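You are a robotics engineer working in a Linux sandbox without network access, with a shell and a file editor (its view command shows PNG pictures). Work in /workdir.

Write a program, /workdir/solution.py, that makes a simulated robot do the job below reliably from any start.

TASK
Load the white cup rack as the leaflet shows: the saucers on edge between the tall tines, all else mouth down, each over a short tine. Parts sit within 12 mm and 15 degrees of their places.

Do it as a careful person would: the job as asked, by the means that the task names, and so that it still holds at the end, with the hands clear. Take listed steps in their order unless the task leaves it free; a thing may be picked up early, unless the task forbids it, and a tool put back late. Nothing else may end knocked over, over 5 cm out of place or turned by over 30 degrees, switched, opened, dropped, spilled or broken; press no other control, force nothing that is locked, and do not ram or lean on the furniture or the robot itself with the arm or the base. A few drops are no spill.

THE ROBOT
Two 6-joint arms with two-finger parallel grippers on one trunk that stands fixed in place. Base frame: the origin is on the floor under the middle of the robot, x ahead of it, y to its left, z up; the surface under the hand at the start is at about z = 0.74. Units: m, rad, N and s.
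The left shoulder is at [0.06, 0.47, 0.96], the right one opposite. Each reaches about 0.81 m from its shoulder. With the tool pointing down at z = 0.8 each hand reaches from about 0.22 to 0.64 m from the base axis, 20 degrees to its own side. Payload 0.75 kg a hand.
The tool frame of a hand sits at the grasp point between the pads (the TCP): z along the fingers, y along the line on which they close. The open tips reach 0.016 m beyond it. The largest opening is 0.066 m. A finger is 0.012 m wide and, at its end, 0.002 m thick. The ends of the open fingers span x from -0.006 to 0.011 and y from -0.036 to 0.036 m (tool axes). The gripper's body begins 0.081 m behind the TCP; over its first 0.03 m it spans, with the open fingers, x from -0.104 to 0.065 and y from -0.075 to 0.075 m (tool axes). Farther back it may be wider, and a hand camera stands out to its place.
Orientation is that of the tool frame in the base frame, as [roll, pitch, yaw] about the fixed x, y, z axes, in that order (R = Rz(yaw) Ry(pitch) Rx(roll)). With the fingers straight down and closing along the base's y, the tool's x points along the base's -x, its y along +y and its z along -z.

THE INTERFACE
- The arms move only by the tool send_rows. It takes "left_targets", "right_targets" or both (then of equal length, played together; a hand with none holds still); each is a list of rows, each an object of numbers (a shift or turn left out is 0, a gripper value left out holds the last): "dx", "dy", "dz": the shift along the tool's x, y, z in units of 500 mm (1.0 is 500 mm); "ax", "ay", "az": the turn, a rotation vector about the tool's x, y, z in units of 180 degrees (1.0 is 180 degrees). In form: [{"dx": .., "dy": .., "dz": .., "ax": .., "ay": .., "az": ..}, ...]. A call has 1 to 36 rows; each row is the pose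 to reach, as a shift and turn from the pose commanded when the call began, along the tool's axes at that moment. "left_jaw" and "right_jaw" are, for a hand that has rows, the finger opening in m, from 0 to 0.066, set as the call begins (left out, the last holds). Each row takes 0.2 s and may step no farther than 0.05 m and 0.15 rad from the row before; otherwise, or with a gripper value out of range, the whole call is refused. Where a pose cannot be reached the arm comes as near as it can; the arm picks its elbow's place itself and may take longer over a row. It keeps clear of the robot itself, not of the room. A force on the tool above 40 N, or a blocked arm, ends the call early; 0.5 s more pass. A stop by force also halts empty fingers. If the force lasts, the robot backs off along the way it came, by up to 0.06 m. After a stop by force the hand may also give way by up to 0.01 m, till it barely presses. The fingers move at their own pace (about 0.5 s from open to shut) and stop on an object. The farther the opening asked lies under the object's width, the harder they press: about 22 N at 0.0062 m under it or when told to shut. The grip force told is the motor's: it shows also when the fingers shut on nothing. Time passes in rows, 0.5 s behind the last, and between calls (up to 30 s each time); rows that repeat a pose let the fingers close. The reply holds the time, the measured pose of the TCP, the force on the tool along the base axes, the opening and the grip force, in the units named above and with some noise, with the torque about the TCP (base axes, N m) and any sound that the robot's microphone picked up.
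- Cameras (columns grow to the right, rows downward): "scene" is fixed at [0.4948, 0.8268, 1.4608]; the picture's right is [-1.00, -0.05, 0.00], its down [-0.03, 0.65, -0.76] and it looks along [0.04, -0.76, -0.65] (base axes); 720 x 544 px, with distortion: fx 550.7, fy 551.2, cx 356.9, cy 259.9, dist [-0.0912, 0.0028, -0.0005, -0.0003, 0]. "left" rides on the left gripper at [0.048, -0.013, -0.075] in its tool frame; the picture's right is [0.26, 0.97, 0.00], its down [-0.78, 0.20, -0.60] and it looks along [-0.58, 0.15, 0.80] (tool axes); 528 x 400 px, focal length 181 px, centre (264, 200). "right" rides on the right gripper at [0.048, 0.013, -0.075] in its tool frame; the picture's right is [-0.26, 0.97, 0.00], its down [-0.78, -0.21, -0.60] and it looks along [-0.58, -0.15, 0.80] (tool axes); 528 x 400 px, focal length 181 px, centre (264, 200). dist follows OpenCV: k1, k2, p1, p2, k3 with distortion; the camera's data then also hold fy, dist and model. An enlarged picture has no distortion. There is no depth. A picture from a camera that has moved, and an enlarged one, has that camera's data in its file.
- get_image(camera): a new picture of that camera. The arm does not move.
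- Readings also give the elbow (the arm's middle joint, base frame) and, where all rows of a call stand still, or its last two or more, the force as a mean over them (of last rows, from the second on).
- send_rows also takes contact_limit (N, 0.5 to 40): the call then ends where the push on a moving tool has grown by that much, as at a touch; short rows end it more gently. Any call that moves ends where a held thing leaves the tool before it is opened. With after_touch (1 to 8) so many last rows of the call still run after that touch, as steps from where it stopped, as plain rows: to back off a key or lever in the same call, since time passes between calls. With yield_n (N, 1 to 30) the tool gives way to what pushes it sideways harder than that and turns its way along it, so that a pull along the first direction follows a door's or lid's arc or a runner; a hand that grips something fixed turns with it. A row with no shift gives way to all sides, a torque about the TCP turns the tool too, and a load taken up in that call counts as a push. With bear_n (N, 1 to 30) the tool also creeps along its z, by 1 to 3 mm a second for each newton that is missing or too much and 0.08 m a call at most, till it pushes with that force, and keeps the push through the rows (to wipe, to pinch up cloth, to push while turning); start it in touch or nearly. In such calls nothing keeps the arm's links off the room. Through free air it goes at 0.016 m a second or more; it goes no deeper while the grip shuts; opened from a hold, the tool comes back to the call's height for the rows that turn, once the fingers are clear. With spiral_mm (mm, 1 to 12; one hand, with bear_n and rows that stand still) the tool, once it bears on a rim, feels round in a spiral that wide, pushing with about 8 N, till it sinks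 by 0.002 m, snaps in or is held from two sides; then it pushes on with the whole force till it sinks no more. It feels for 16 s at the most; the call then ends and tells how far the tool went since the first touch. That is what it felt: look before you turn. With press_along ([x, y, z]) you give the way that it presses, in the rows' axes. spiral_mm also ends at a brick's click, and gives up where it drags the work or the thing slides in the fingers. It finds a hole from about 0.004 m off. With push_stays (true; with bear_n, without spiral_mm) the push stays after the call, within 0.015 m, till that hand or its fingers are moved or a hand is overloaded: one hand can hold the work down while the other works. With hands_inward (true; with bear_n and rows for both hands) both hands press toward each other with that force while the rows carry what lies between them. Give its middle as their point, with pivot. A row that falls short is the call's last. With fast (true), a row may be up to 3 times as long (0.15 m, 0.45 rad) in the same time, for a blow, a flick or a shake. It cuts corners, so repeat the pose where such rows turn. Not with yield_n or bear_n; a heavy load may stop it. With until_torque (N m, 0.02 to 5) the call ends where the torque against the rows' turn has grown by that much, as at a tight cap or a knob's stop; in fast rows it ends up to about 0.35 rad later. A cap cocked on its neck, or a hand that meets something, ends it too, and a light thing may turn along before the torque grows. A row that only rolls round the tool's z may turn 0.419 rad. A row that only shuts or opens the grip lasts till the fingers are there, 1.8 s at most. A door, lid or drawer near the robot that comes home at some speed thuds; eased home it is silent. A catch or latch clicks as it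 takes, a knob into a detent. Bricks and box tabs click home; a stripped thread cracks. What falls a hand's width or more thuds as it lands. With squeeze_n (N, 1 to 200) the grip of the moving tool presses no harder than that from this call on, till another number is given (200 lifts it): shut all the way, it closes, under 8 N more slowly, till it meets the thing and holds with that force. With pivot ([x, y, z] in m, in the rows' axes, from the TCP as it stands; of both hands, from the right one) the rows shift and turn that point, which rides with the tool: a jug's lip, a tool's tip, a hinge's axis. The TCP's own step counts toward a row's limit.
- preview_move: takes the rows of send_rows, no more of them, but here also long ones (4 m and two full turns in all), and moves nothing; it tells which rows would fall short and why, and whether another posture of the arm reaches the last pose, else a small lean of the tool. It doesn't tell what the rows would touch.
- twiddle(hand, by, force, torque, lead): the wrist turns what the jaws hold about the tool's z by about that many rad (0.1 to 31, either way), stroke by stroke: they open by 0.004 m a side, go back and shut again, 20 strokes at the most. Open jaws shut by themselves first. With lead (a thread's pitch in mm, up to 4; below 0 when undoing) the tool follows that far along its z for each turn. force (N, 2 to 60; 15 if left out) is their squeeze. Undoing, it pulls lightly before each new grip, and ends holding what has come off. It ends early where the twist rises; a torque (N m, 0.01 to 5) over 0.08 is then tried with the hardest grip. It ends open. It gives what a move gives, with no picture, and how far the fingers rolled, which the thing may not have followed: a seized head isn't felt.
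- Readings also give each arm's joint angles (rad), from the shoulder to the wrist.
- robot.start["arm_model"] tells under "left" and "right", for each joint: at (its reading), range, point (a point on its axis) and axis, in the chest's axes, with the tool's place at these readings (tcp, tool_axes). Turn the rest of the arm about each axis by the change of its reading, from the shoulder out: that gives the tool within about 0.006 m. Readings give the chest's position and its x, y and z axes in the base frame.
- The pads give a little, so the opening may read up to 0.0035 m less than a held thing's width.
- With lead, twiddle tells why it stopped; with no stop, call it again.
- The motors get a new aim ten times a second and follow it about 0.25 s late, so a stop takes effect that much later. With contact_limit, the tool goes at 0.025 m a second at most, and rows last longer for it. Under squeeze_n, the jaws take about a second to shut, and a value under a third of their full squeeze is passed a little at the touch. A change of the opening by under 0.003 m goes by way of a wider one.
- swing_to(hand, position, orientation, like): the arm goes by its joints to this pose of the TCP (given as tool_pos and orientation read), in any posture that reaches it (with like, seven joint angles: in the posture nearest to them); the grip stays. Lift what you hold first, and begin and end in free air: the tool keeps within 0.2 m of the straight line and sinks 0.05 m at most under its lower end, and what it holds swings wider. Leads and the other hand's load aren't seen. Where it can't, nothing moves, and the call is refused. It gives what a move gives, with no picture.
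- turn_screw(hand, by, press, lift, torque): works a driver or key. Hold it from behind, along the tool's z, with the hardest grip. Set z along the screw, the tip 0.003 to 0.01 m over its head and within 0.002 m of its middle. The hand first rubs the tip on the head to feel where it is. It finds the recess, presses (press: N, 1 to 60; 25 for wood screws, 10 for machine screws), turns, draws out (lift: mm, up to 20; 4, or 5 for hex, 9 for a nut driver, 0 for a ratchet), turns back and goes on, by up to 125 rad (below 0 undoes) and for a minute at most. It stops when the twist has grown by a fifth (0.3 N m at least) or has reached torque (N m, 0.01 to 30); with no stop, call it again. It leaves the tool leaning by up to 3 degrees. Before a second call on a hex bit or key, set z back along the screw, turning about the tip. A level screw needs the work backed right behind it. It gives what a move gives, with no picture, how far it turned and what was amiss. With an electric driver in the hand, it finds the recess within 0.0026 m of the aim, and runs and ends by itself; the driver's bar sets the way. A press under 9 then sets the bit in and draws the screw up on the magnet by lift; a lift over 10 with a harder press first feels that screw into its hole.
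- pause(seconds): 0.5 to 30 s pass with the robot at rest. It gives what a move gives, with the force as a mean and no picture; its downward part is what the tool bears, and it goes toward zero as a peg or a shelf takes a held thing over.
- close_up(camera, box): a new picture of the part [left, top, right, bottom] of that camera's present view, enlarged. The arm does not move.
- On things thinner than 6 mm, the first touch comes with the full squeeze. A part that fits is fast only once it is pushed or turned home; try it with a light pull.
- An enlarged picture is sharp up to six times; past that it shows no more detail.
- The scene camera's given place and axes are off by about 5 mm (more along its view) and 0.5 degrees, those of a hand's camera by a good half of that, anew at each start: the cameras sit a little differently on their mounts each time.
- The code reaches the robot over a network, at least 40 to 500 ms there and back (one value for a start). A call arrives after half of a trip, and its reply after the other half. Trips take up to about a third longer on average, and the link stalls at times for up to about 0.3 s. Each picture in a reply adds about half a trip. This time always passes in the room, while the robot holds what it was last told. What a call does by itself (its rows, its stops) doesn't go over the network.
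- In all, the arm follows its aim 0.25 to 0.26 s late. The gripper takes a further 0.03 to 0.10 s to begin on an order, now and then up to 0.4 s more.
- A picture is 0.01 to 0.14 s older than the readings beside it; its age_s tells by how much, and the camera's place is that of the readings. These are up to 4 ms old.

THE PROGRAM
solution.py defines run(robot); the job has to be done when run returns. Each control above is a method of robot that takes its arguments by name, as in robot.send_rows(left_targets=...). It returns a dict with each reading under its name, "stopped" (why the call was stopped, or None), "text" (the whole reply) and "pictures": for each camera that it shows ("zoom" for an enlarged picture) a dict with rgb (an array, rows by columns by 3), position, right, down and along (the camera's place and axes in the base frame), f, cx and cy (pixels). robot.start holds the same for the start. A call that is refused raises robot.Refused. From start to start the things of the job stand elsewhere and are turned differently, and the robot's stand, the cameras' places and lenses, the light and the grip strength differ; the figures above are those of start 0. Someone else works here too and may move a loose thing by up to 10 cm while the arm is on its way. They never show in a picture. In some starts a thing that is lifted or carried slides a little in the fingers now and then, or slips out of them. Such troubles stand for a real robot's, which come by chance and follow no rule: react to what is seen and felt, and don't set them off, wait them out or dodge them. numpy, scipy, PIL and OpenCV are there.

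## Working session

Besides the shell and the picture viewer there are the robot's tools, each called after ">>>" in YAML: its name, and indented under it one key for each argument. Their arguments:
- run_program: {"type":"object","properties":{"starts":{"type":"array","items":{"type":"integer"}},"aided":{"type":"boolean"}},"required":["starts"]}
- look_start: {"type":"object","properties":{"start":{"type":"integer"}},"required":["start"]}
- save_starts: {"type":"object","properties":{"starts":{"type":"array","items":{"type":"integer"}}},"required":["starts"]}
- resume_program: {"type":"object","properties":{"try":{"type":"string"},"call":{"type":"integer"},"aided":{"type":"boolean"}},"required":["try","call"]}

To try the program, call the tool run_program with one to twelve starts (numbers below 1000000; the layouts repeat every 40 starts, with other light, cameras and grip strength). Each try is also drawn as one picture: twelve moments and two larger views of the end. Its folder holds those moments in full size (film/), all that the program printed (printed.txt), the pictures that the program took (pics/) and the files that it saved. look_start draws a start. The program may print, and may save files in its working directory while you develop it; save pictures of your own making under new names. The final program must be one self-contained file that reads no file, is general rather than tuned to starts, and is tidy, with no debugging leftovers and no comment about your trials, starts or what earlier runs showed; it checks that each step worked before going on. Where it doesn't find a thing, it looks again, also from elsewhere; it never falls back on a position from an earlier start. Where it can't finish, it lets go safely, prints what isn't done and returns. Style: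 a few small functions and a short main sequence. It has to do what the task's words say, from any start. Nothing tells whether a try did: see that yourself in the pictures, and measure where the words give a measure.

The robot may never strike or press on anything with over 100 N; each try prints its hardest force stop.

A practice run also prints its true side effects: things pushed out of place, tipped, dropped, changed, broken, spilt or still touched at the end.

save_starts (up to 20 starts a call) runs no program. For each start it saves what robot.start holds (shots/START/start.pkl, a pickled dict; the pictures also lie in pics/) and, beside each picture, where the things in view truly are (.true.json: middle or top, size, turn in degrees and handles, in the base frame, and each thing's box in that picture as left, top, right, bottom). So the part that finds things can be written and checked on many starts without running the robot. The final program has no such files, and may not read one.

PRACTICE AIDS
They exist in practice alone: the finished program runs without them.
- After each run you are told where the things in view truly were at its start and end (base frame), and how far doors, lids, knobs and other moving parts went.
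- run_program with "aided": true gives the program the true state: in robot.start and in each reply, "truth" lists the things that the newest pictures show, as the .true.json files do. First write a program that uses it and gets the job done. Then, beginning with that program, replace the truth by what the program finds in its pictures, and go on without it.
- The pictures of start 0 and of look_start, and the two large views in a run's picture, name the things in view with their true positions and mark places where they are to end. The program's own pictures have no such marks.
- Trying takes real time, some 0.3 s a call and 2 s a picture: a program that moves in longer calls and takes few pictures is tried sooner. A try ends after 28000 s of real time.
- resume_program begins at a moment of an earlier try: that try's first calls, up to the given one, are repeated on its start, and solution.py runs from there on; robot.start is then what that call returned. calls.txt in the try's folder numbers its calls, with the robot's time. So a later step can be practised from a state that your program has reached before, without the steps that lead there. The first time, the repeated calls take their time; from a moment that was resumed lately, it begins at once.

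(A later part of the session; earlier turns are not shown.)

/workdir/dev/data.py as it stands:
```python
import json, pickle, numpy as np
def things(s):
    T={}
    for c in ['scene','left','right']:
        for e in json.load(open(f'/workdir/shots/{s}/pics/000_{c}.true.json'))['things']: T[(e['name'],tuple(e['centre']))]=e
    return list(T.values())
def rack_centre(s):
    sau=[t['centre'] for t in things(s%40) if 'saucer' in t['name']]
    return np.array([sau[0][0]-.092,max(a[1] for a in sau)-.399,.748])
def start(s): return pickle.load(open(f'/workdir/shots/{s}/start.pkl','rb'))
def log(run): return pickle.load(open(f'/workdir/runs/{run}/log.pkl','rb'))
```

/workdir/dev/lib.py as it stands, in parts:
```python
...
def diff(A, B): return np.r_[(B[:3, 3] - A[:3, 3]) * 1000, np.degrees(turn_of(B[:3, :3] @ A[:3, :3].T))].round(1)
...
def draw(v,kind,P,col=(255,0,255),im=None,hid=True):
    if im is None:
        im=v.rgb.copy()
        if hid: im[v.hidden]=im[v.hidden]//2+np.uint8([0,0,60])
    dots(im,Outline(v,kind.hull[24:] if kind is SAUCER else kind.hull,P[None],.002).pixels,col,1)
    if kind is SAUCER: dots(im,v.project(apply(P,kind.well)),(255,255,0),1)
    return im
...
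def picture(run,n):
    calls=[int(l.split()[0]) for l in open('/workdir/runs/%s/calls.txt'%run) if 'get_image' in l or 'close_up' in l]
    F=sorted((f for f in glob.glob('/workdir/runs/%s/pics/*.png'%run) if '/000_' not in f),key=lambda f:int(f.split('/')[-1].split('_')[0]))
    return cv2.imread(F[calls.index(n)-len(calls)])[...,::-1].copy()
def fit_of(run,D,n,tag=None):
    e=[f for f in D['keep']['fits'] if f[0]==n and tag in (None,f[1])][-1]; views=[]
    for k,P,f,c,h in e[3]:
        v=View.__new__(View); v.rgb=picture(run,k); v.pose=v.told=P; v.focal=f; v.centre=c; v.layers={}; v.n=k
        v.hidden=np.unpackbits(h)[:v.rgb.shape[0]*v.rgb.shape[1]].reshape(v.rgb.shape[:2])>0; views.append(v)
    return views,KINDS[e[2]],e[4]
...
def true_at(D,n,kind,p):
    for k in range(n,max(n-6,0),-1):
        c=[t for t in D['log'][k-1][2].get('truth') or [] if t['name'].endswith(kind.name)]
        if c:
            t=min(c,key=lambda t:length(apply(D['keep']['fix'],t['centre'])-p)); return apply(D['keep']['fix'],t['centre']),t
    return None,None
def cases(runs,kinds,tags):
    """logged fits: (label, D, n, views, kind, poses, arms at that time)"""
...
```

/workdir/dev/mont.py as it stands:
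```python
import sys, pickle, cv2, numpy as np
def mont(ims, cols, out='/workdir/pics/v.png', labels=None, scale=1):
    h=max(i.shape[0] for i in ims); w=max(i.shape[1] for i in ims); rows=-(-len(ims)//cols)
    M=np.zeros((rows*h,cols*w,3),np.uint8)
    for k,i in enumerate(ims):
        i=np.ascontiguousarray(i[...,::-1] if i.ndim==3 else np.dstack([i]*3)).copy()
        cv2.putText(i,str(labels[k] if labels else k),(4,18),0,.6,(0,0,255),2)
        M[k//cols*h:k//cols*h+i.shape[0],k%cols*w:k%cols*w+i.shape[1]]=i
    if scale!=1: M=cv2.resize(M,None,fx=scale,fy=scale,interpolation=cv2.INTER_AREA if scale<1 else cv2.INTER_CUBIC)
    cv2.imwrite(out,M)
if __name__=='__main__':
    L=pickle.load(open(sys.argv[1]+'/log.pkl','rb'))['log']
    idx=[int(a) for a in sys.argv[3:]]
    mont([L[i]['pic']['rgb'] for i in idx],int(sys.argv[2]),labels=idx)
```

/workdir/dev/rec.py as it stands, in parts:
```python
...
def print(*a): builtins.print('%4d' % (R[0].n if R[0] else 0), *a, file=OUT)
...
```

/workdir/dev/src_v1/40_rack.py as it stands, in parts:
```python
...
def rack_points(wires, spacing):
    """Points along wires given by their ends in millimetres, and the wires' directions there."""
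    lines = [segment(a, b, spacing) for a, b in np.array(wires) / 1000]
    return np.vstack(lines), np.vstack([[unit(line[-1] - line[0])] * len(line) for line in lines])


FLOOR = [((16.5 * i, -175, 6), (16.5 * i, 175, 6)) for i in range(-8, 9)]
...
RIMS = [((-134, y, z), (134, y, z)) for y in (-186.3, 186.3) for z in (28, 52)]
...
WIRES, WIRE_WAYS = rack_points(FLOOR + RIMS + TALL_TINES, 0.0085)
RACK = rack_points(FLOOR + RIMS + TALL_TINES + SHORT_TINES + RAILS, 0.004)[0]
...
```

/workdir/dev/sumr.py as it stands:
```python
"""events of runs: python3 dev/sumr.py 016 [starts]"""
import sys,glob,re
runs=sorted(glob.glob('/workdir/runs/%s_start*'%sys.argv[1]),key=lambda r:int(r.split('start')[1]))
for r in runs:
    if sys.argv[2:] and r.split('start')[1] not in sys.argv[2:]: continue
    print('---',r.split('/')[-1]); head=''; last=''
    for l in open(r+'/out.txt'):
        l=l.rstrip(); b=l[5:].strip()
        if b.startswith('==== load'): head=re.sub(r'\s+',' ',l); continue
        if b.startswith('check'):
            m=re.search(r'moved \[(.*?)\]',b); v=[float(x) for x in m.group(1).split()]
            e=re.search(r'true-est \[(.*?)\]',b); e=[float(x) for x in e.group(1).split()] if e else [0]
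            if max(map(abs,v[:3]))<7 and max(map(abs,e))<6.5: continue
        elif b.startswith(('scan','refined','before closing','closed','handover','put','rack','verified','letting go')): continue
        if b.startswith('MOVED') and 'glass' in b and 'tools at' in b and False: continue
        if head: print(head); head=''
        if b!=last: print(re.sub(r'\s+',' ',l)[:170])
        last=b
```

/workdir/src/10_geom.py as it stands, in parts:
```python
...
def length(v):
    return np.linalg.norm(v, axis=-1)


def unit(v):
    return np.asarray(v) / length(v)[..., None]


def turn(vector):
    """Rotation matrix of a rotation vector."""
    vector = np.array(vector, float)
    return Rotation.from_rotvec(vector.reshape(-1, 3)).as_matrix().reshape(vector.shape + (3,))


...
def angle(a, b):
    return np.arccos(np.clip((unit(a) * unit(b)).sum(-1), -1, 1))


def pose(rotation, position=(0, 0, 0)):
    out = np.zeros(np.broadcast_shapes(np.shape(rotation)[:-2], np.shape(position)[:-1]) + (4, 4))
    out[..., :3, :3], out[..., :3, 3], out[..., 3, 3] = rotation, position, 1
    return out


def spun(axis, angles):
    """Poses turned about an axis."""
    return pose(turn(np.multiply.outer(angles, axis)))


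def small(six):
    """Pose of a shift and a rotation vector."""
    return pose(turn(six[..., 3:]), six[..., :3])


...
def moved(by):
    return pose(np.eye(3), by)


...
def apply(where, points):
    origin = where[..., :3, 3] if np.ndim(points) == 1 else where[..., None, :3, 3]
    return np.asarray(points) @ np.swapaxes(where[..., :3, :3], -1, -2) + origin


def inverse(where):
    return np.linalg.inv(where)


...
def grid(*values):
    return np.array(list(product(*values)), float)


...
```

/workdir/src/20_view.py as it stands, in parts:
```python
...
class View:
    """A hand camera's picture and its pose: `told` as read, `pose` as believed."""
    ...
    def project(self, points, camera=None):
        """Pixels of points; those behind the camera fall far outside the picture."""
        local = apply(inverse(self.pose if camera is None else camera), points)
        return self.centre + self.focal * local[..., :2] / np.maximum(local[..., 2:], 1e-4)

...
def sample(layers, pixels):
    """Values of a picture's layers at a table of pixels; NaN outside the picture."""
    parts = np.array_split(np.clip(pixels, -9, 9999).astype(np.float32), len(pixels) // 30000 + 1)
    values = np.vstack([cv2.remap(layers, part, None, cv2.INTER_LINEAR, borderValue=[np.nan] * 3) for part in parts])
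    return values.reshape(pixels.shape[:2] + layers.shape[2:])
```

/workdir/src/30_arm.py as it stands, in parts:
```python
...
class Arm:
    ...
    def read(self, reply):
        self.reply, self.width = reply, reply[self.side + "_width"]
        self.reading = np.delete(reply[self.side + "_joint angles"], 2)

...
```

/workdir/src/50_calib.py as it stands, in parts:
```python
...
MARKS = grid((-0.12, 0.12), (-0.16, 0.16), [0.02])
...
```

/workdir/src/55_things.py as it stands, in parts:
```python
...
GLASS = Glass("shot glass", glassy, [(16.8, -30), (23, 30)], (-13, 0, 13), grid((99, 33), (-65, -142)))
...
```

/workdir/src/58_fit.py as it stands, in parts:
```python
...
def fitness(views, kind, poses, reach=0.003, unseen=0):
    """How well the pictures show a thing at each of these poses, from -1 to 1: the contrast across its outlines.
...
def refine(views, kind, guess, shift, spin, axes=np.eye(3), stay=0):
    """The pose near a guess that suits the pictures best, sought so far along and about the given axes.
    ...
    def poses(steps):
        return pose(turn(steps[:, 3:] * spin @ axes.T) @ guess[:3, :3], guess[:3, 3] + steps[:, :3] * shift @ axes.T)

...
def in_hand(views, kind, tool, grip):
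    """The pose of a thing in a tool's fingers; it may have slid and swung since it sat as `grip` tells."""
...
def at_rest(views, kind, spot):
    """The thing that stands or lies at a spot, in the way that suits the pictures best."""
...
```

```bash
cd /workdir; export OMP_NUM_THREADS=1 OPENBLAS_NUM_THREADS=1; cat > dev/t83.py <<'E'
exec(open('/workdir/dev/lib.py').read())
import time
CELL_=0.0015; YAWS=np.linspace(-0.45,0.45,61)
@cache
def plans(height):
    points=RACK[np.abs(RACK[:,2]-height)<0.0025] if 0 else rack_points([w for w in FLOOR+RIMS if abs(w[0][2]/1000-height)<.003],0.001)[0]
    out=np.zeros((len(YAWS),321,321),np.float32)
    for k,p in enumerate(apply(spun(Z,YAWS),points)):
        i,j=(p[:,:2]/CELL_).round().astype(int).T+160; out[k,i,j]=1
    return out
def ridge(view,rack,height):
    pts=grid(*[np.arange(-240,241)*CELL_]*2,[height])
    white=np.where(view.hidden,np.nan,np.log(view.rgb.min(2)+np.float32(8)))
    plan=sample(white,view.project(apply(rack,pts)).reshape(481,481,2))
    return np.nan_to_num(np.tanh((cv2.GaussianBlur(plan,(0,0),1.0)-cv2.GaussianBlur(plan,(0,0),2.5))/G))
G=float(sys.argv[1])
def scores(view,rack):
    s=0
    for h in (.004,.028,.052):
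        r=ridge(view,rack,h); s=s+np.array([cv2.matchTemplate(r,t,cv2.TM_CCORR) for t in plans(h)])
    return s
POS=grid(YAWS,*[np.arange(-80,81)*CELL_]*2)
FAR=(length(POS[:,1:])+0.2*np.abs(POS[:,0])).reshape(61,161,161)
if __name__=='__main__':
  for a in sys.argv[2:]:
    run='023_start'+a; D=data.log(run); rack=D['keep']['rack']; t0=time.process_time(); N=0
    for f in [f for f in D['keep']['fits'] if f[1]=='rack'][::3]:
        k,P,fo,c,h=f[3][0]
        v=View.__new__(View); v.rgb=picture(run,k); v.pose=P; v.focal=fo; v.centre=c; v.hidden=np.unpackbits(h)[:v.rgb.shape[0]*v.rgb.shape[1]].reshape(v.rgb.shape[:2])>0
        s=scores(v,rack); b=s.argmax(); N+=1
        print(a,k,'eye',(1000*apply(inverse(rack),v.eye)).round(),'best %.0f'%s.max(),(POS[b]*1000).round(1),'near %.2f'%(s[FAR<.005].max()/s.max()),'rival %.2f'%(s[FAR>.009].max()/s.max()))
    print('cpu',(time.process_time()-t0)/N)
E
python3 dev/t83.py 0.1 4 > /tmp/a.txt & python3 dev/t83.py 0.1 27; wait; cat /tmp/a.txt; python3 dev/sumr.py 023 27 | grep -v "belief" | cut -c1-150 | sed -n '/ 7[0-9][0-9] /,$p' | head -40
```

```text
27 101 eye [  28. -160.  213.] best 2960 [ 0.  0. 45.] near 1.00 rival 1.00
27 107 eye [-198.   -7.  288.] best 4823 [0.  1.5 0. ] near 1.00 rival 0.92
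27 137 eye [-233.    3.  235.] best 3560 [0. 0. 0.] near 1.00 rival 0.98
27 182 eye [  71. -153.  214.] best 1605 [15.  -1.5 91.5] near 0.97 rival 1.00
27 237 eye [ 70. -66. 211.] best 1225 [  0.  -37.5  43.5] near 0.95 rival 1.00
27 290 eye [-246.   55.  180.] best 600 [-30.   51.  -49.5] near 0.80 rival 1.00
27 344 eye [-35. -70. 181.] best 1579 [ 0.   0.  91.5] near 0.88 rival 1.00
27 407 eye [ -22. -143.  181.] best 1335 [15. 33. 45.] near 0.84 rival 1.00
27 543 eye [ 30. 112. 235.] best 2217 [ 0.   0.  -1.5] near 1.00 rival 0.99
27 708 eye [  41. -120.  193.] best 566 [ 0.   0.  -1.5] near 1.00 rival 0.95
27 749 eye [ 22.  57. 180.] best 632 [-15.  51. -48.] near 0.92 rival 1.00
27 762 eye [  49. -188.  100.] best 392 [15.  94.5 -4.5] near 0.82 rival 1.00
27 861 eye [  53. -200.  188.] best 1212 [  0.  96. -99.] near 0.67 rival 1.00
27 867 eye [-115.  119.  285.] best 3302 [-15.   -1.5  -3. ] near 0.94 rival 0.95
27 881 eye [-152.   67.  285.] best 3502 [-15.   -1.5  -3. ] near 0.92 rival 0.98
27 886 eye [-116.  118.  291.] best 3509 [-15.   -1.5  -3. ] near 0.84 rival 0.99
27 892 eye [-61. 153. 286.] best 3286 [-15.   -1.5  -3. ] near 0.81 rival 0.94
27 908 eye [  46. -207.   98.] best 428 [  0. 111. -54.] near 0.74 rival 1.00
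27 949 eye [  28. -283.  185.] best 1921 [-15.  -3.  -6.] near 0.68 rival 1.00
27 1003 eye [-166.  -65.  180.] best 541 [-15.   -1.5  -4.5] near 0.86 rival 0.97
27 1044 eye [ -35. -281.  174.] best 1703 [-15.   -1.5  -6. ] near 0.67 rival 1.00
27 1143 eye [ -22. -264.  174.] best 1574 [-15.  -3.  -6.] near 0.65 rival 1.00
27 1191 eye [-294. -140.  224.] best 1328 [-15.   -1.5  -4.5] near 0.66 rival 0.98
cpu 4.562923338652174
4 78 eye [  10. -178.  215.] best 3586 [ 0.   0.  -1.5] near 1.00 rival 0.96
4 90 eye [-65.   4. 172.] best 1684 [  0.  -16.5   0. ] near 1.00 rival 1.00
4 151 eye [-62.   3. 261.] best 2394 [0.  1.5 0. ] near 1.00 rival 0.94
4 187 eye [  1. 187. 262.] best 2644 [0. 0. 0.] near 1.00 rival 0.95
4 291 eye [  75. -115.  214.] best 617 [ 15.  -34.5  43.5] near 0.91 rival 1.00
4 967 eye [-33. 244. 233.] best 2792 [  0.  -16.5   0. ] near 0.98 rival 1.00
4 1103 eye [-32. 264. 177.] best 1868 [  0.   -1.5 -42. ] near 0.97 rival 1.00
4 1173 eye [-34. 242. 226.] best 1887 [  0.  -82.5   1.5] near 0.96 rival 1.00
4 1221 eye [-228.   57.  174.] best 249 [ 30.  -27.   25.5] near 0.95 rival 1.00
4 1267 eye [-23. 226. 230.] best 2145 [0.  0.  1.5] near 1.00 rival 0.93
4 1357 eye [-19. -60. 174.] best 244 [ 60.   67.5 108. ] near 0.42 rival 1.00
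4 1459 eye [ 26. 110. 240.] best 1240 [  0.  115.5 -45. ] near 0.90 rival 1.00
4 1471 eye [  1. 233. 234.] best 2056 [0. 0. 0.] near 1.00 rival 0.97
4 1539 eye [-98. -63. 178.] best 597 [-30.  118.5  -3. ] near 0.93 rival 1.00
4 1578 eye [  36. -285.  186.] best 2753 [ 0.  0. -3.] near 1.00 rival 0.91
4 1652 eye [  36. -281.  190.] best 2085 [ 0.  -1.5 -3. ] near 1.00 rival 0.98
4 1705 eye [  -8. -173.  132.] best 631 [ 0.  -1.5 -1.5] near 1.00 rival 0.95
4 1821 eye [-104. -242.  231.] best 1869 [ 0.   1.5 -1.5] near 1.00 rival 0.99
4 1936 eye [ -33. -260.  230.] best 2264 [ 0.   0.  -1.5] near 1.00 rival 0.90
4 2108 eye [-112. -339.  178.] best 2570 [ 0.   1.5 -3. ] near 1.00 rival 0.85
4 2157 eye [ -15. -263.  174.] best 2074 [ 0.  0. -3.] near 1.00 rival 0.90
4 2795 eye [-180.  -98.  179.] best 500 [ 15.  -49.5 114. ] near 0.86 rival 1.00
4 2805 eye [-79.  45. 125.] best 502 [ 105.   118.5 -118.5] near 0.62 rival 1.00
4 2864 eye [ 21. -84. 192.] best 810 [ 0.   0.  -1.5] near 1.00 rival 0.96
4 2918 eye [-227.   18.  175.] best 1016 [ 0. 51.  0.] near 0.93 rival 1.00
4 2930 eye [-88. 216. 235.] best 2199 [0.  1.5 0. ] near 1.00 rival 0.97
4 3040 eye [ -63. -141.   80.] best 396 [ 15.  -18.   43.5] near 0.95 rival 1.00
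cpu 4.5103977824074075
 701 check right w 43.4 moved [ 0.9 1.7 -0.9 5.8 -8.1 -8.9] phi 158 h -9 off 3.2 fit 0.42 true-est [ 5. -2.8 12.4](tool) tilt true 7 est 168 yaw 136
 706 check right w 43.4 moved [ 4.8 -3.8 8.7 0.9 -1. -2.8] phi 158 h -18 off 4.8 fit 0.44 true-est [1.8 2.2 4. ](tool) tilt true 11 est 178 yaw 57
 714 approach missed [ 8. -2.2 10.6] [ 9. -3.7 10.3 0.6 -1.8 -0.4] force [19.2, 8.6, 16.8] q2 0.80
 714 something is in the right hand's way
 739 approach missed [ 4.3 3.6 10.8] [ 4.5 1.2 9.2 0.7 -1.4 0.1] force [20.1, 12.9, 15.3] q2 0.76
 739 something is in the right hand's way
 748 check right w 42.4 moved [ -8.2 2.2 -11.3 2.8 0.8 0. ] phi 157 h -3 off 2.8 fit 0.47 true-est [ 6.7 -0.5 14.8](tool) tilt true 15 est 177 yaw 113
 760 approach missed [ 4.6 6.8 18.7] [-3.9 4. -0.5 0.7 -1. 0.1] force [9.5, 16.1, 14.9] q2 0.85
 765 MOVED shot glass [ 106. -124. 37.] tilt 22 tools at [298, 20]
 766 MOVED shot glass [ 103. -127. 37.] tilt 22 tools at [299, 20]
 768 NOT THERE glass [2.2 8.8 7.1 5.2 2. 8. ] fit 0.39 true-est [ 1.7 6.5 -8.1] tilt true 22 est 174 yaw 105
 773 NOT THERE glass [ 8.1 10.2 9. 2.9 4. 3.8] fit 0.33 true-est [ -4.2 5.2 -10. ] tilt true 22 est 175 yaw 105
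 773 the shot glass is not at its place
 810 check right w 40.8 moved [ 1.3 0.4 -10.3 -1.5 17.3 2. ] phi 46 h 10 off 0.4 fit 0.55 true-est [0.9 1.6 0.8](tool) tilt true 63 est 63 yaw 74
 892 the rack has been moved
 914 ==== load shot glass [ 33. -65. 38.] t 2685
 953 ==== load shot glass [ 33. -142. 38.] t 2797
1008 ==== load egg cup [-33. -65. 30.] t 2957
1048 ==== load egg cup [ -33. -142. 30.] t 3074
1062 DROPPED from 70 w 0.3 true-est [ -0.2 0.5 -67.8] tilt true 0 est 1 yaw -91
1063 the egg cup has left the right hand
1114 ==== load egg cup [-99. -65. 30.] t 3230
1156 ==== load egg cup [ -99. -142. 30.] t 3339
1167 MOVED egg cup [ -34. -280. 22.] tilt 0 tools at [707, 8]
1199 ==== inspect t 3456
1219 end t 3511 cpu 587 rss 348 wall 3587
```

```bash
cd /workdir; export OMP_NUM_THREADS=1 OPENBLAS_NUM_THREADS=1; grep -v "belief\|rack view" runs/023_start27/out.txt | sed -n '/==== load shot/,/^ 706/p' | sed 's/  */ /g' | cut -c1-200 | tail -42
```

```text
1124 before closing right true-est [-1.6 0.3 0.4](tool) tilt true 0 est 1 yaw -15
1125 closed right w 40.3 phi 1 h 1 off 0.0 tool tilt 1 true-est [-1.9 -0.7 -0.6](tool) tilt true 0 est 1 yaw -14
1126 handover
1130 check right w 40.8 moved [-1.6 -0.4 2.4 -0.6 0.3 0.1] phi 1 h 2 off 1.8 fit 0.53 true-est [ 0.6 -0.7 -0.2](tool) tilt true 89 est 90 yaw -178
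1133 before closing left true-est [ 2.1 0.6 -0.3](tool) tilt true 89 est 90 yaw -178
1134 closed left w 40.9 phi 165 h -8 off 0.6 tool tilt 79 true-est [ 2.1 0.1 -0.3](tool) tilt true 89 est 90 yaw -178
1137 put
1142 check left w 40.9 moved [ 4.1 1. 0.8 -1.9 -0.5 2.9] phi 164 h -8 off 3.3 fit 0.67 true-est [ 0. 0.4 -1.2](tool) tilt true 179 est 179 yaw -28
1152 letting go true-est [ 1.3 -1.3 2.9] tilt true 178 est 179 yaw -24
1156 verified g cup [-0.3 1.3 -1.7 -0.9 -0.4 0.4] fit 0.70 true-est [ 0. -0.8 1.7] tilt true 180 est 179 yaw -24
1156 ==== load egg cup [ -99. -142. 30.] t 3339
1162 scan g cup [ -35. -280. 22.] 0.67 t0;
1165 refined [-0.7 0.2 0. 0. 0. 8.8] fit 0.65 true-est [0.5 0.9 0.2] tilt true 0 est 0 yaw -91
1166 before closing right true-est [-1. 0.5 -0.2](tool) tilt true 0 est 0 yaw -91
1167 MOVED egg cup [ -34. -280. 22.] tilt 0 tools at [707, 8]
1167 closed right w 40.8 phi 0 h -1 off 0.8 tool tilt 0 true-est [-1.2 -0.7 -0.2](tool) tilt true 0 est 0 yaw -92
1168 handover
1172 check right w 40.8 moved [-1.7 -0.3 1.9 -0.7 -0.5 -4.4] phi 1 h 1 off 0.1 fit 0.64 true-est [-0.7 1.4 1. ](tool) tilt true 69 est 70 yaw -142
1175 before closing left true-est [ 0.3 1.2 -1.5](tool) tilt true 69 est 70 yaw -142
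1176 closed left w 40.4 phi 150 h -7 off 0.1 tool tilt 82 true-est [ 0.2 0.5 -1.5](tool) tilt true 69 est 70 yaw -142
1179 put
1184 check left w 40.4 moved [ 1.6 -1.5 -0.8 0.7 -0.2 3. ] phi 149 h -5 off 1.1 fit 0.61 true-est [ 0.1 -1. -1.1](tool) tilt true 179 est 178 yaw -65
1191 letting go true-est [0.7 0.4 0.5] tilt true 177 est 180 yaw -63
1195 verified g cup [-2. 0. -0.8 -0.3 0.9 4.3] fit 0.65 true-est [2.3 0.5 0.8] tilt true 180 est 179 yaw -62
1199 ==== inspect t 3456
1203 verified aucer [ 0.5 1.3 3.4 1.3 -5.3 2.2] fit 0.35 true-est [-1.5 -0.9 -3.4] tilt true 91 est 91 yaw 1
1203 verified aucer [-0.2 1.2 0.5 -1.3 1.7 -0.2] fit 0.34 true-est [-0.7 0.2 -0.5] tilt true 88 est 89 yaw -6
1203 verified aucer [-0.2 0.9 1.6 -2. 0.2 -0.1] fit 0.37 true-est [-0.6 0.5 -1.6] tilt true 88 est 88 yaw -24
1203 verified aucer [-0.5 0.7 1.8 -1.8 -2.2 -0.4] fit 0.44 true-est [-0.1 0.7 -1.8] tilt true 88 est 88 yaw -11
1207 verified o cup [ 2.2 -0.1 -0.5 -0.2 -0.5 -0.2] fit 0.46 true-est [ 0.3 -0.5 0.5] tilt true 180 est 179 yaw -133
1207 verified o cup [-1.8 -1. 0.4 1.4 -0.6 -2.3] fit 0.52 true-est [-0.4 0.2 -0.4] tilt true 180 est 178 yaw -135
1207 verified o cup [-2.5 1.1 -1.9 1.7 -0.7 2. ] fit 0.47 true-est [ 1. -1.1 1.9] tilt true 180 est 178 yaw 59
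1207 verified o cup [-0.7 -2. -1.4 0.4 -0.5 -2. ] fit 0.50 true-est [0.5 0. 1.4] tilt true 180 est 179 yaw -144
1212 verified glass [-1.2 7.5 -1.4 -0.2 -0.1 3.4] fit 0.59 true-est [-0.2 1.8 1.4] tilt true 180 est 180 yaw -112
1212 verified glass [ 0.8 -0.4 -1.4 0.1 0.3 2.9] fit 0.59 true-est [0.5 1.8 1.4] tilt true 180 est 180 yaw -41
1212 verified glass [-0.2 -0.2 -2. -0.2 -0.1 0.6] fit 0.60 true-est [-0. 1.3 2. ] tilt true 180 est 180 yaw -62
1212 verified glass [ 0.1 -0.4 -1.7 0.2 0.2 -1.8] fit 0.62 true-est [0.2 1.4 1.7] tilt true 180 est 180 yaw 79
1216 verified g cup [ 0.9 -1.2 -1.4 0.8 -0.3 -1.6] fit 0.65 true-est [-0.2 2. 1.4] tilt true 180 est 179 yaw 128
1216 verified g cup [ 0.2 -0.5 -0.9 -0.1 0.1 -4. ] fit 0.66 true-est [0. 1.3 0.9] tilt true 180 est 180 yaw -58
1216 verified g cup [ 0.1 -0.7 -1. 0.1 0.1 2.8] fit 0.68 true-est [-0.3 1.3 1. ] tilt true 180 est 180 yaw -24
1216 verified g cup [-0.1 -0.9 -1. -0.2 0.5 -1.1] fit 0.68 true-est [0.3 1.4 1. ] tilt true 180 est 179 yaw -62
1219 end t 3511 cpu 587 rss 348 wall 3587
```

```bash
cd /workdir; export OMP_NUM_THREADS=1 OPENBLAS_NUM_THREADS=1; grep -v "belief\|rack view" runs/023_start27/out.txt | awk '$1>=480 && $1<=706' | sed 's/  */ /g' | cut -c1-200
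```

```text
 486 scan glass [ 250. -311. 9.] 0.68 t84; glass [ 156. -374. 29.] 0.54 t0; glass [ -15. -503. 10.] 0.67 t84; glass [ 183. -492. 18.] 0.52 t90;
 491 scan glass [ 250. -311. 9.] 0.68 t84; glass [ 156. -374. 29.] 0.54 t0; glass [ -15. -503. 10.] 0.67 t84; glass [ 183. -492. 18.] 0.52 t90;
 496 scan glass [ 250. -311. 9.] 0.68 t84; glass [ 156. -374. 29.] 0.54 t0; glass [ 183. -492. 18.] 0.52 t90; glass [ -14. -504. 11.] 0.79 t84;
 500 refined [-1.2 1.1 0. 0. 0. -0.2] fit 0.81 true-est [0.5 1.2 1. ] tilt true 84 est 84 yaw 1
 501 before closing right true-est [-0.4 -0.4 -1.5](tool) tilt true 84 est 84 yaw 1
 502 closed right w 37.9 phi 120 h -14 off 1.0 tool tilt 36 true-est [-0.4 0.4 -1.5](tool) tilt true 84 est 84 yaw 1
 505 DROPPED from 84 w 0.1 true-est [ -1.2 1.1 -81.6] tilt true 84 est 84 yaw 0
 506 the shot glass has left the right hand
 521 scan glass [ 251. -311. 11.] 0.71 t85; glass [ -15. -502. 9.] 0.72 t85; glass [ 157. -374. 29.] 0.55 t1; glass [ 191. -500. 10.] 0.71 t85;
 525 scan glass [ 251. -311. 11.] 0.71 t85; glass [ 157. -374. 29.] 0.55 t1; glass [ 191. -500. 10.] 0.71 t85; glass [ -15. -503. 11.] 0.78 t85;
 529 scan glass [ 251. -311. 11.] 0.71 t85; glass [ 157. -374. 29.] 0.55 t1; glass [ 191. -500. 10.] 0.71 t85; glass [ -15. -504. 10.] 0.80 t84;
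 533 refined [-1. 0.8 0. -0. 0. -0.2] fit 0.82 true-est [1.2 2.1 2.2] tilt true 84 est 84 yaw 0
 536 before closing right true-est [-0.3 -0.7 -3.2](tool) tilt true 84 est 84 yaw 0
 537 closed right w 39.9 phi 120 h -0 off 2.2 tool tilt 37 true-est [ 0.3 0.5 -4.2](tool) tilt true 84 est 84 yaw 1
 538 put
 542 check right w 39.9 moved [-2.9 -1. -1.4 1.5 0.3 1.5] phi 120 h 4 off 2.0 fit 0.61 true-est [-0.6 2. -0.2](tool) tilt true 179 est 179 yaw -115
 549 letting go true-est [0.1 0.5 0.4] tilt true 179 est 179 yaw -114
 553 verified glass [ 0.1 0.1 -0.5 0.2 0.8 -0.5] fit 0.61 true-est [1.1 1.2 0.5] tilt true 180 est 179 yaw -114
 553 ==== load shot glass [ 99. -142. 38.] t 1581
 558 scan glass [ 191. -500. 10.] 0.71 t85; glass [ 158. -375. 28.] 0.62 t0; glass [ 255. -311. 10.] 0.50 t85;
 564 refined [-4.3 -0.6 0. 0. -0. -0.4] fit 0.51 true-est [0.8 3.2 2.2] tilt true 84 est 85 yaw 79
 566 refined [ 3.7 0.2 0. 0. -0. 1. ] fit 0.50 true-est [-2.9 3.1 2.2] tilt true 84 est 85 yaw 79
 569 refined [-0.4 -0.2 0. 0. 0. -0.4] fit 0.53 true-est [-2.5 3.2 2.2] tilt true 84 est 85 yaw 79
 571 before closing right true-est [ 0.2 -3.1 -3.4](tool) tilt true 84 est 85 yaw 79
 572 closed right w 40.3 phi 46 h -1 off 1.8 tool tilt 40 true-est [ 1.3 -1.2 -2. ](tool) tilt true 85 est 85 yaw 88
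 573 handover
 581 check right w 40.4 moved [-5.2 -5.4 2.6 -2.9 4.8 1.2] phi 51 h -0 off 1.9 fit 0.30 true-est [ 2.8 0.7 -3.2](tool) tilt true 62 est 115 yaw 49
 584 before closing left true-est [-1.8 3.3 0.7](tool) tilt true 63 est 115 yaw 48
 585 closed left w 41.0 phi 180 h -11 off 0.4 tool tilt 65 true-est [-1.7 -1.7 3. ](tool) tilt true 63 est 115 yaw 47
 589 handover
 597 check left w 41.0 moved [-3.9 -2.4 -0.9 -3.4 -3. 2.2] phi 175 h -8 off 2.8 fit 0.40 true-est [-1.8 -2.1 6.3](tool) tilt true 67 est 109 yaw 120
 601 before closing right true-est [6.5 2.1 3.4](tool) tilt true 67 est 109 yaw 120
 602 closed right w 39.3 phi 91 h 1 off 2.3 tool tilt 34 true-est [ 5.3 -1.7 4.7](tool) tilt true 67 est 109 yaw 121
 606 handover
 614 check right w 39.3 moved [ 2.1 -5.6 3.3 -3.2 -19.1 0.5] phi 110 h -5 off 1.4 fit 0.39 true-est [1.3 0.3 2.9](tool) tilt true 112 est 70 yaw 63
 617 before closing left true-est [ 0.7 2.3 -0.1](tool) tilt true 112 est 70 yaw 63
 618 the left hand did not get a good hold of the shot glass
 622 handover
 632 check right w 39.7 moved [ 4.2 3.9 1.9 0.7 18.4 -2. ] phi 92 h -2 off 5.0 fit 0.28 true-est [ 4.5 0.7 -0.9](tool) tilt true 133 est 38 yaw 45
 636 before closing left true-est [-0.2 -1.7 -6.3](tool) tilt true 133 est 38 yaw 45
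 637 closed left w 38.2 phi 14 h 13 off 1.0 tool tilt 27 true-est [-1.2 -0.8 -5.3](tool) tilt true 137 est 38 yaw 47
 640 handover
 644 check left w 37.8 moved [-1.1 1.9 6.9 0.3 -0.1 -1.5] phi 15 h 20 off 1.5 fit 0.41 true-est [ 2.4 -0.2 -11.2](tool) tilt true 99 est 77 yaw 12
 647 before closing right true-est [ 4.2 -0.5 10.2](tool) tilt true 99 est 77 yaw 12
 648 closed right w 43.0 phi 150 h -13 off 3.0 tool tilt 77 true-est [ 4.5 -0.2 11.2](tool) tilt true 99 est 77 yaw 12
 651 put
 661 check right w 42.9 moved [ 1.9 -1.2 4.1 -1.5 -15.9 -2.1] phi 166 h -12 off 5.9 fit 0.41 true-est [ 2.2 1.6 10.3](tool) tilt true 4 est 164 yaw 105
 661 handover
 666 check right w 42.9 moved [-2.6 1.1 -3.1 1.4 -1.4 2.5] phi 167 h -7 off 4.9 fit 0.42 true-est [ 6.6 -1.9 14.9](tool) tilt true 101 est 85 yaw 19
 670 before closing left true-est [15.4 -2.2 -4.9](tool) tilt true 101 est 85 yaw 19
 671 closed left w 39.6 phi 60 h 15 off 0.4 tool tilt 37 true-est [15.3 -1.2 -4. ](tool) tilt true 98 est 84 yaw 14
 674 handover
 682 check left w 39.4 moved [ 0.2 -5.7 1.2 1.6 7.9 0.6] phi 52 h 14 off 3.8 fit 0.41 true-est [10.6 2.8 -7.8](tool) tilt true 81 est 93 yaw 33
 687 before closing right true-est [ 7.1 3.5 11. ](tool) tilt true 81 est 93 yaw 33
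 688 closed right w 43.4 phi 151 h -13 off 0.3 tool tilt 65 true-est [ 8.2 -3.6 10.6](tool) tilt true 85 est 92 yaw 29
 691 put
 701 check right w 43.4 moved [ 0.9 1.7 -0.9 5.8 -8.1 -8.9] phi 158 h -9 off 3.2 fit 0.42 true-est [ 5. -2.8 12.4](tool) tilt true 7 est 168 yaw 136
 701 put
 706 check right w 43.4 moved [ 4.8 -3.8 8.7 0.9 -1. -2.8] phi 158 h -18 off 4.8 fit 0.44 true-est [1.8 2.2 4. ](tool) tilt true 11 est 178 yaw 57
```

```bash
cd /workdir; export OMP_NUM_THREADS=1 OPENBLAS_NUM_THREADS=1; cat > dev/t84.py <<'E'
exec(open('/workdir/dev/lib.py').read())
run='023_start27'; D=data.log(run); views,kind,poses=fit_of(run,D,558,'scan'); _,_,old=fit_of(run,D,529,'scan')
bad=poses[-1]; good=min(old,key=lambda P:length(P[:3,3]-bad[:3,3]))
g=refine(views,kind,good,.004,.15); print(fitness(views,kind,np.array([bad,good,g])),diff(good,g),np.degrees(angle(bad[:3,2],g[:3,2])))
print([[fitness([v],kind,P)[0].round(2) for v in views] for P in (bad,g)])
spot=np.r_[good[:2,3],D['keep']['rack'][2,3]-.003]
for d in ([0,0,0],[.01,0,0],[-.01,0,0],[0,.01,0],[0,-.01,0],[.02,.01,0]):
    t=at_rest(views,kind,spot+d); print(d,round(t.seen,2),diff(g,t.pose)[:3],np.degrees(angle(t.pose[:3,2],g[:3,2])).round())
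ims=[]
for v in views:
    im=draw(v,kind,bad); im=draw(v,kind,g,(255,0,0),im); ims.append(im)
mont(ims,2)
E
python3 dev/t84.py
```

```text
[0.5009 0.7683 0.7985] [ 0.4 -0.6 -0.6 -2.3 -0.8 -0.5] 162.6845014676639
[[np.float64(0.52), np.float64(0.48)], [np.float64(0.77), np.float64(0.82)]]
[0, 0, 0] 0.8 [ 0.   0.  -0.1] 0.0
[0.01, 0, 0] 0.8 [ 0.   0.  -0.1] 0.0
[-0.01, 0, 0] 0.8 [ 0.   0.  -0.1] 0.0
[0, 0.01, 0] 0.8 [-0.   0.  -0.1] 0.0
[0, -0.01, 0] 0.8 [ 0.   0.  -0.1] 0.0
[0.02, 0.01, 0] 0.8 [-0.   0.1 -0.2] 0.0
```

View /workdir/pics/v.png

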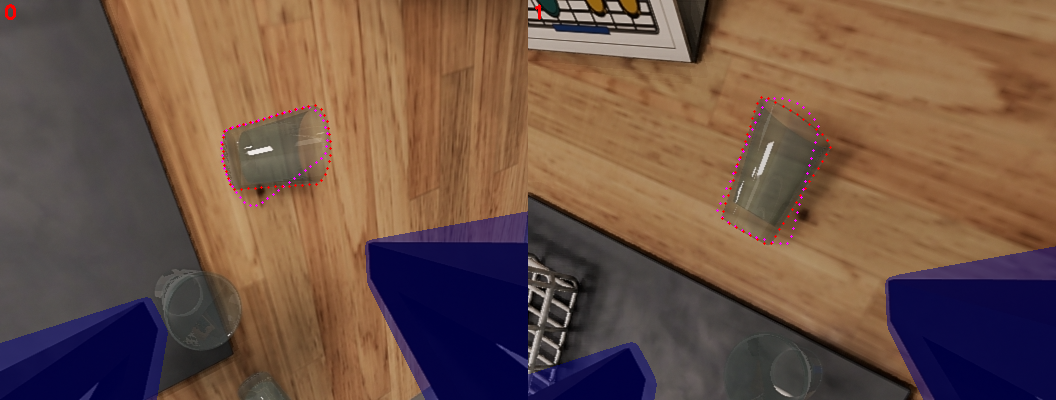

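```bash
cd /workdir; export OMP_NUM_THREADS=1 OPENBLAS_NUM_THREADS=1; cat > dev/t85.py <<'E'
"""margin between right and reversed in-hand fits of glasses"""
exec(open('/workdir/dev/lib.py').read())
M=[]
for label,D,n,views,kind,(guess,old),A in cases(sys.argv[1:],[GLASS],['check']):
    h=min((a for a in A.values() if a.width<.06),key=lambda a:length(a.pose[:3,3]-guess[:3,3]),default=None)
    if h is None: continue
    T=h.pose; g=inverse(T)@guess; f=pose(turn(np.pi*Y)@g[:3,:3],g[:3,3])
    P,Q=in_hand(views,kind,T,g),in_hand(views,kind,T,f); p,t=true_at(D,n,kind,P[:3,3])
    a,b=fitness(views,kind,np.array([P,Q])); M.append((a,b))
    if a-b<.08: print(label,len(views),'as is %.2f reversed %.2f'%(a,b),'tilt true',t['tilt'],'est',np.degrees(angle(np.array([P,Q])[:,:3,2],Z)).round(),'err',(1000*length(np.array([P,Q])[:,:3,3]-p)).round())
M=np.array(M); print(len(M),np.percentile(M[:,0]-M[:,1],[0,5,25,50]).round(2),np.percentile(M[:,1],[50,90,100]).round(2))
E
cat > dev/t86.py <<'E'
exec(open('/workdir/dev/lib.py').read())
import time
def wire_lines(view):
    lines = cv2.morphologyEx(view.rgb.min(2), cv2.MORPH_TOPHAT, np.ones((9, 9), np.uint8)).clip(0, 80).astype(np.float32)
    return (cv2.GaussianBlur(lines, (0, 0), 1.0) - 0.8 * cv2.GaussianBlur(lines, (0, 0), 5)) * ~view.hidden
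TR=small(grid(np.arange(-8,9,2)/1000,np.arange(-22,23,2)/1000,[0],[0],[0],np.linspace(-.06,.06,9)))
def best(views,rack):
    pts=apply(rack@TR,WIRES[::2]); s=sum(np.nansum(sample(wire_lines(v),v.project(pts)),1) for v in views)
    return length(apply(TR[s.argmax()],MARKS)-MARKS).max(),s.max()
rng=np.random.default_rng(0); A=[];B=[];C=[]
for a in sys.argv[1:]:
    run='023_start'+a; D=data.log(run); rack=D['keep']['rack']; t0=time.process_time(); R=[]
    for f in [f for f in D['keep']['fits'] if f[1]=='rack']:
        k,P,fo,c,h=f[3][0]
        v=View.__new__(View); v.rgb=picture(run,k); v.pose=P; v.focal=fo; v.centre=c; v.hidden=np.unpackbits(h)[:v.rgb.shape[0]*v.rgb.shape[1]].reshape(v.rgb.shape[:2])>0
        d,s=best([v],rack); A.append(d); R.append('%.0f'%(1000*d))
        m=moved(np.r_[unit(rng.normal(size=2))*rng.uniform(.02,.1),0]); B.append(best([v],rack@m)[0]); C.append(best([v],rack@m@spun(Z,rng.uniform(-.3,.3)))[0])
    print(a,*R,'cpu %.1f'%((time.process_time()-t0)/len(R)/3))
for lim in (.005,.006,.007): print(lim,*['%.2f'%(np.array(x)<lim).mean() for x in (A,B,C)])
E
python3 dev/t85.py 023_start27 021_start1 021_start9 021_start26 021_start24 023_start0 023_start13 > /tmp/a.txt & python3 dev/t86.py 0 13 34 38; wait; cat /tmp/a.txt
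```

```text
0 0 0 0 0 0 0 0 2 2 2 3 3 3 3 2 13 5 8 6 2 0 0 0 5 4 19 3 3 4 4 2 2 2 2 0 0 4 4 2 0 2 0 4 7 cpu 0.2
13 0 2 0 0 0 0 0 0 2 0 0 0 0 0 2 2 2 2 22 5 0 25 26 0 0 0 0 0 0 0 2 0 0 2 6 0 0 0 3 0 2 2 2 0 5 0 7 0 9 0 0 3 10 0 0 0 0 cpu 0.1
34 2 0 0 0 3 2 0 0 0 0 2 2 6 5 2 2 9 25 0 0 0 0 0 2 0 0 0 0 5 5 3 0 3 0 0 2 3 3 3 0 0 5 0 2 7 0 2 0 2 2 2 0 5 0 cpu 0.1
38 3 11 0 2 0 0 0 3 18 0 0 0 0 5 0 2 2 5 5 0 0 0 0 0 0 0 2 16 3 16 3 7 3 9 0 2 0 2 3 0 0 0 3 3 0 0 2 0 23 0 cpu 0.2
0.005 0.89 0.08 0.00
0.006 0.90 0.10 0.01
0.007 0.91 0.14 0.01
021_1:529 2 as is 0.45 reversed 0.48 tilt true 78 est [ 79. 112.] err [ 3. 17.]
021_24:635 2 as is 0.33 reversed 0.28 tilt true 72 est [ 72. 107.] err [ 2. 22.]
021_26:569 2 as is 0.58 reversed 0.50 tilt true 87 est [ 86. 104.] err [2. 3.]
021_9:447 2 as is 0.49 reversed 0.41 tilt true 68 est [ 69. 111.] err [ 2. 11.]
021_9:496 2 as is 0.52 reversed 0.45 tilt true 69 est [ 69. 116.] err [2. 2.]
023_13:774 2 as is 0.53 reversed 0.47 tilt true 69 est [ 66. 116.] err [ 2. 12.]
023_27:581 4 as is 0.31 reversed 0.61 tilt true 62 est [115.  63.] err [3. 4.]
023_27:597 4 as is 0.40 reversed 0.47 tilt true 67 est [109.  70.] err [7. 3.]
023_27:614 4 as is 0.33 reversed 0.52 tilt true 112 est [ 66. 113.] err [7. 4.]
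023_27:632 4 as is 0.30 reversed 0.47 tilt true 133 est [ 50. 130.] err [10.  9.]
023_27:644 2 as is 0.43 reversed 0.65 tilt true 99 est [84. 99.] err [11.  2.]
023_27:661 4 as is 0.43 reversed 0.53 tilt true 4 est [163.   3.] err [21.  4.]
023_27:666 2 as is 0.42 reversed 0.61 tilt true 101 est [ 85. 102.] err [16.  1.]
023_27:682 4 as is 0.40 reversed 0.52 tilt true 81 est [93. 82.] err [14.  3.]
023_27:701 4 as is 0.38 reversed 0.58 tilt true 7 est [176.   7.] err [13.  2.]
023_27:706 2 as is 0.44 reversed 0.61 tilt true 11 est [176.  11.] err [5. 2.]
023_27:727 4 as is 0.39 reversed 0.52 tilt true 18 est [172.  17.] err [3. 6.]
023_27:732 2 as is 0.43 reversed 0.63 tilt true 15 est [177.  15.] err [4. 2.]
023_27:748 2 as is 0.44 reversed 0.65 tilt true 15 est [178.  15.] err [16.  2.]
88 [-0.3  -0.2   0.1   0.14] [0.4  0.53 0.65]
```

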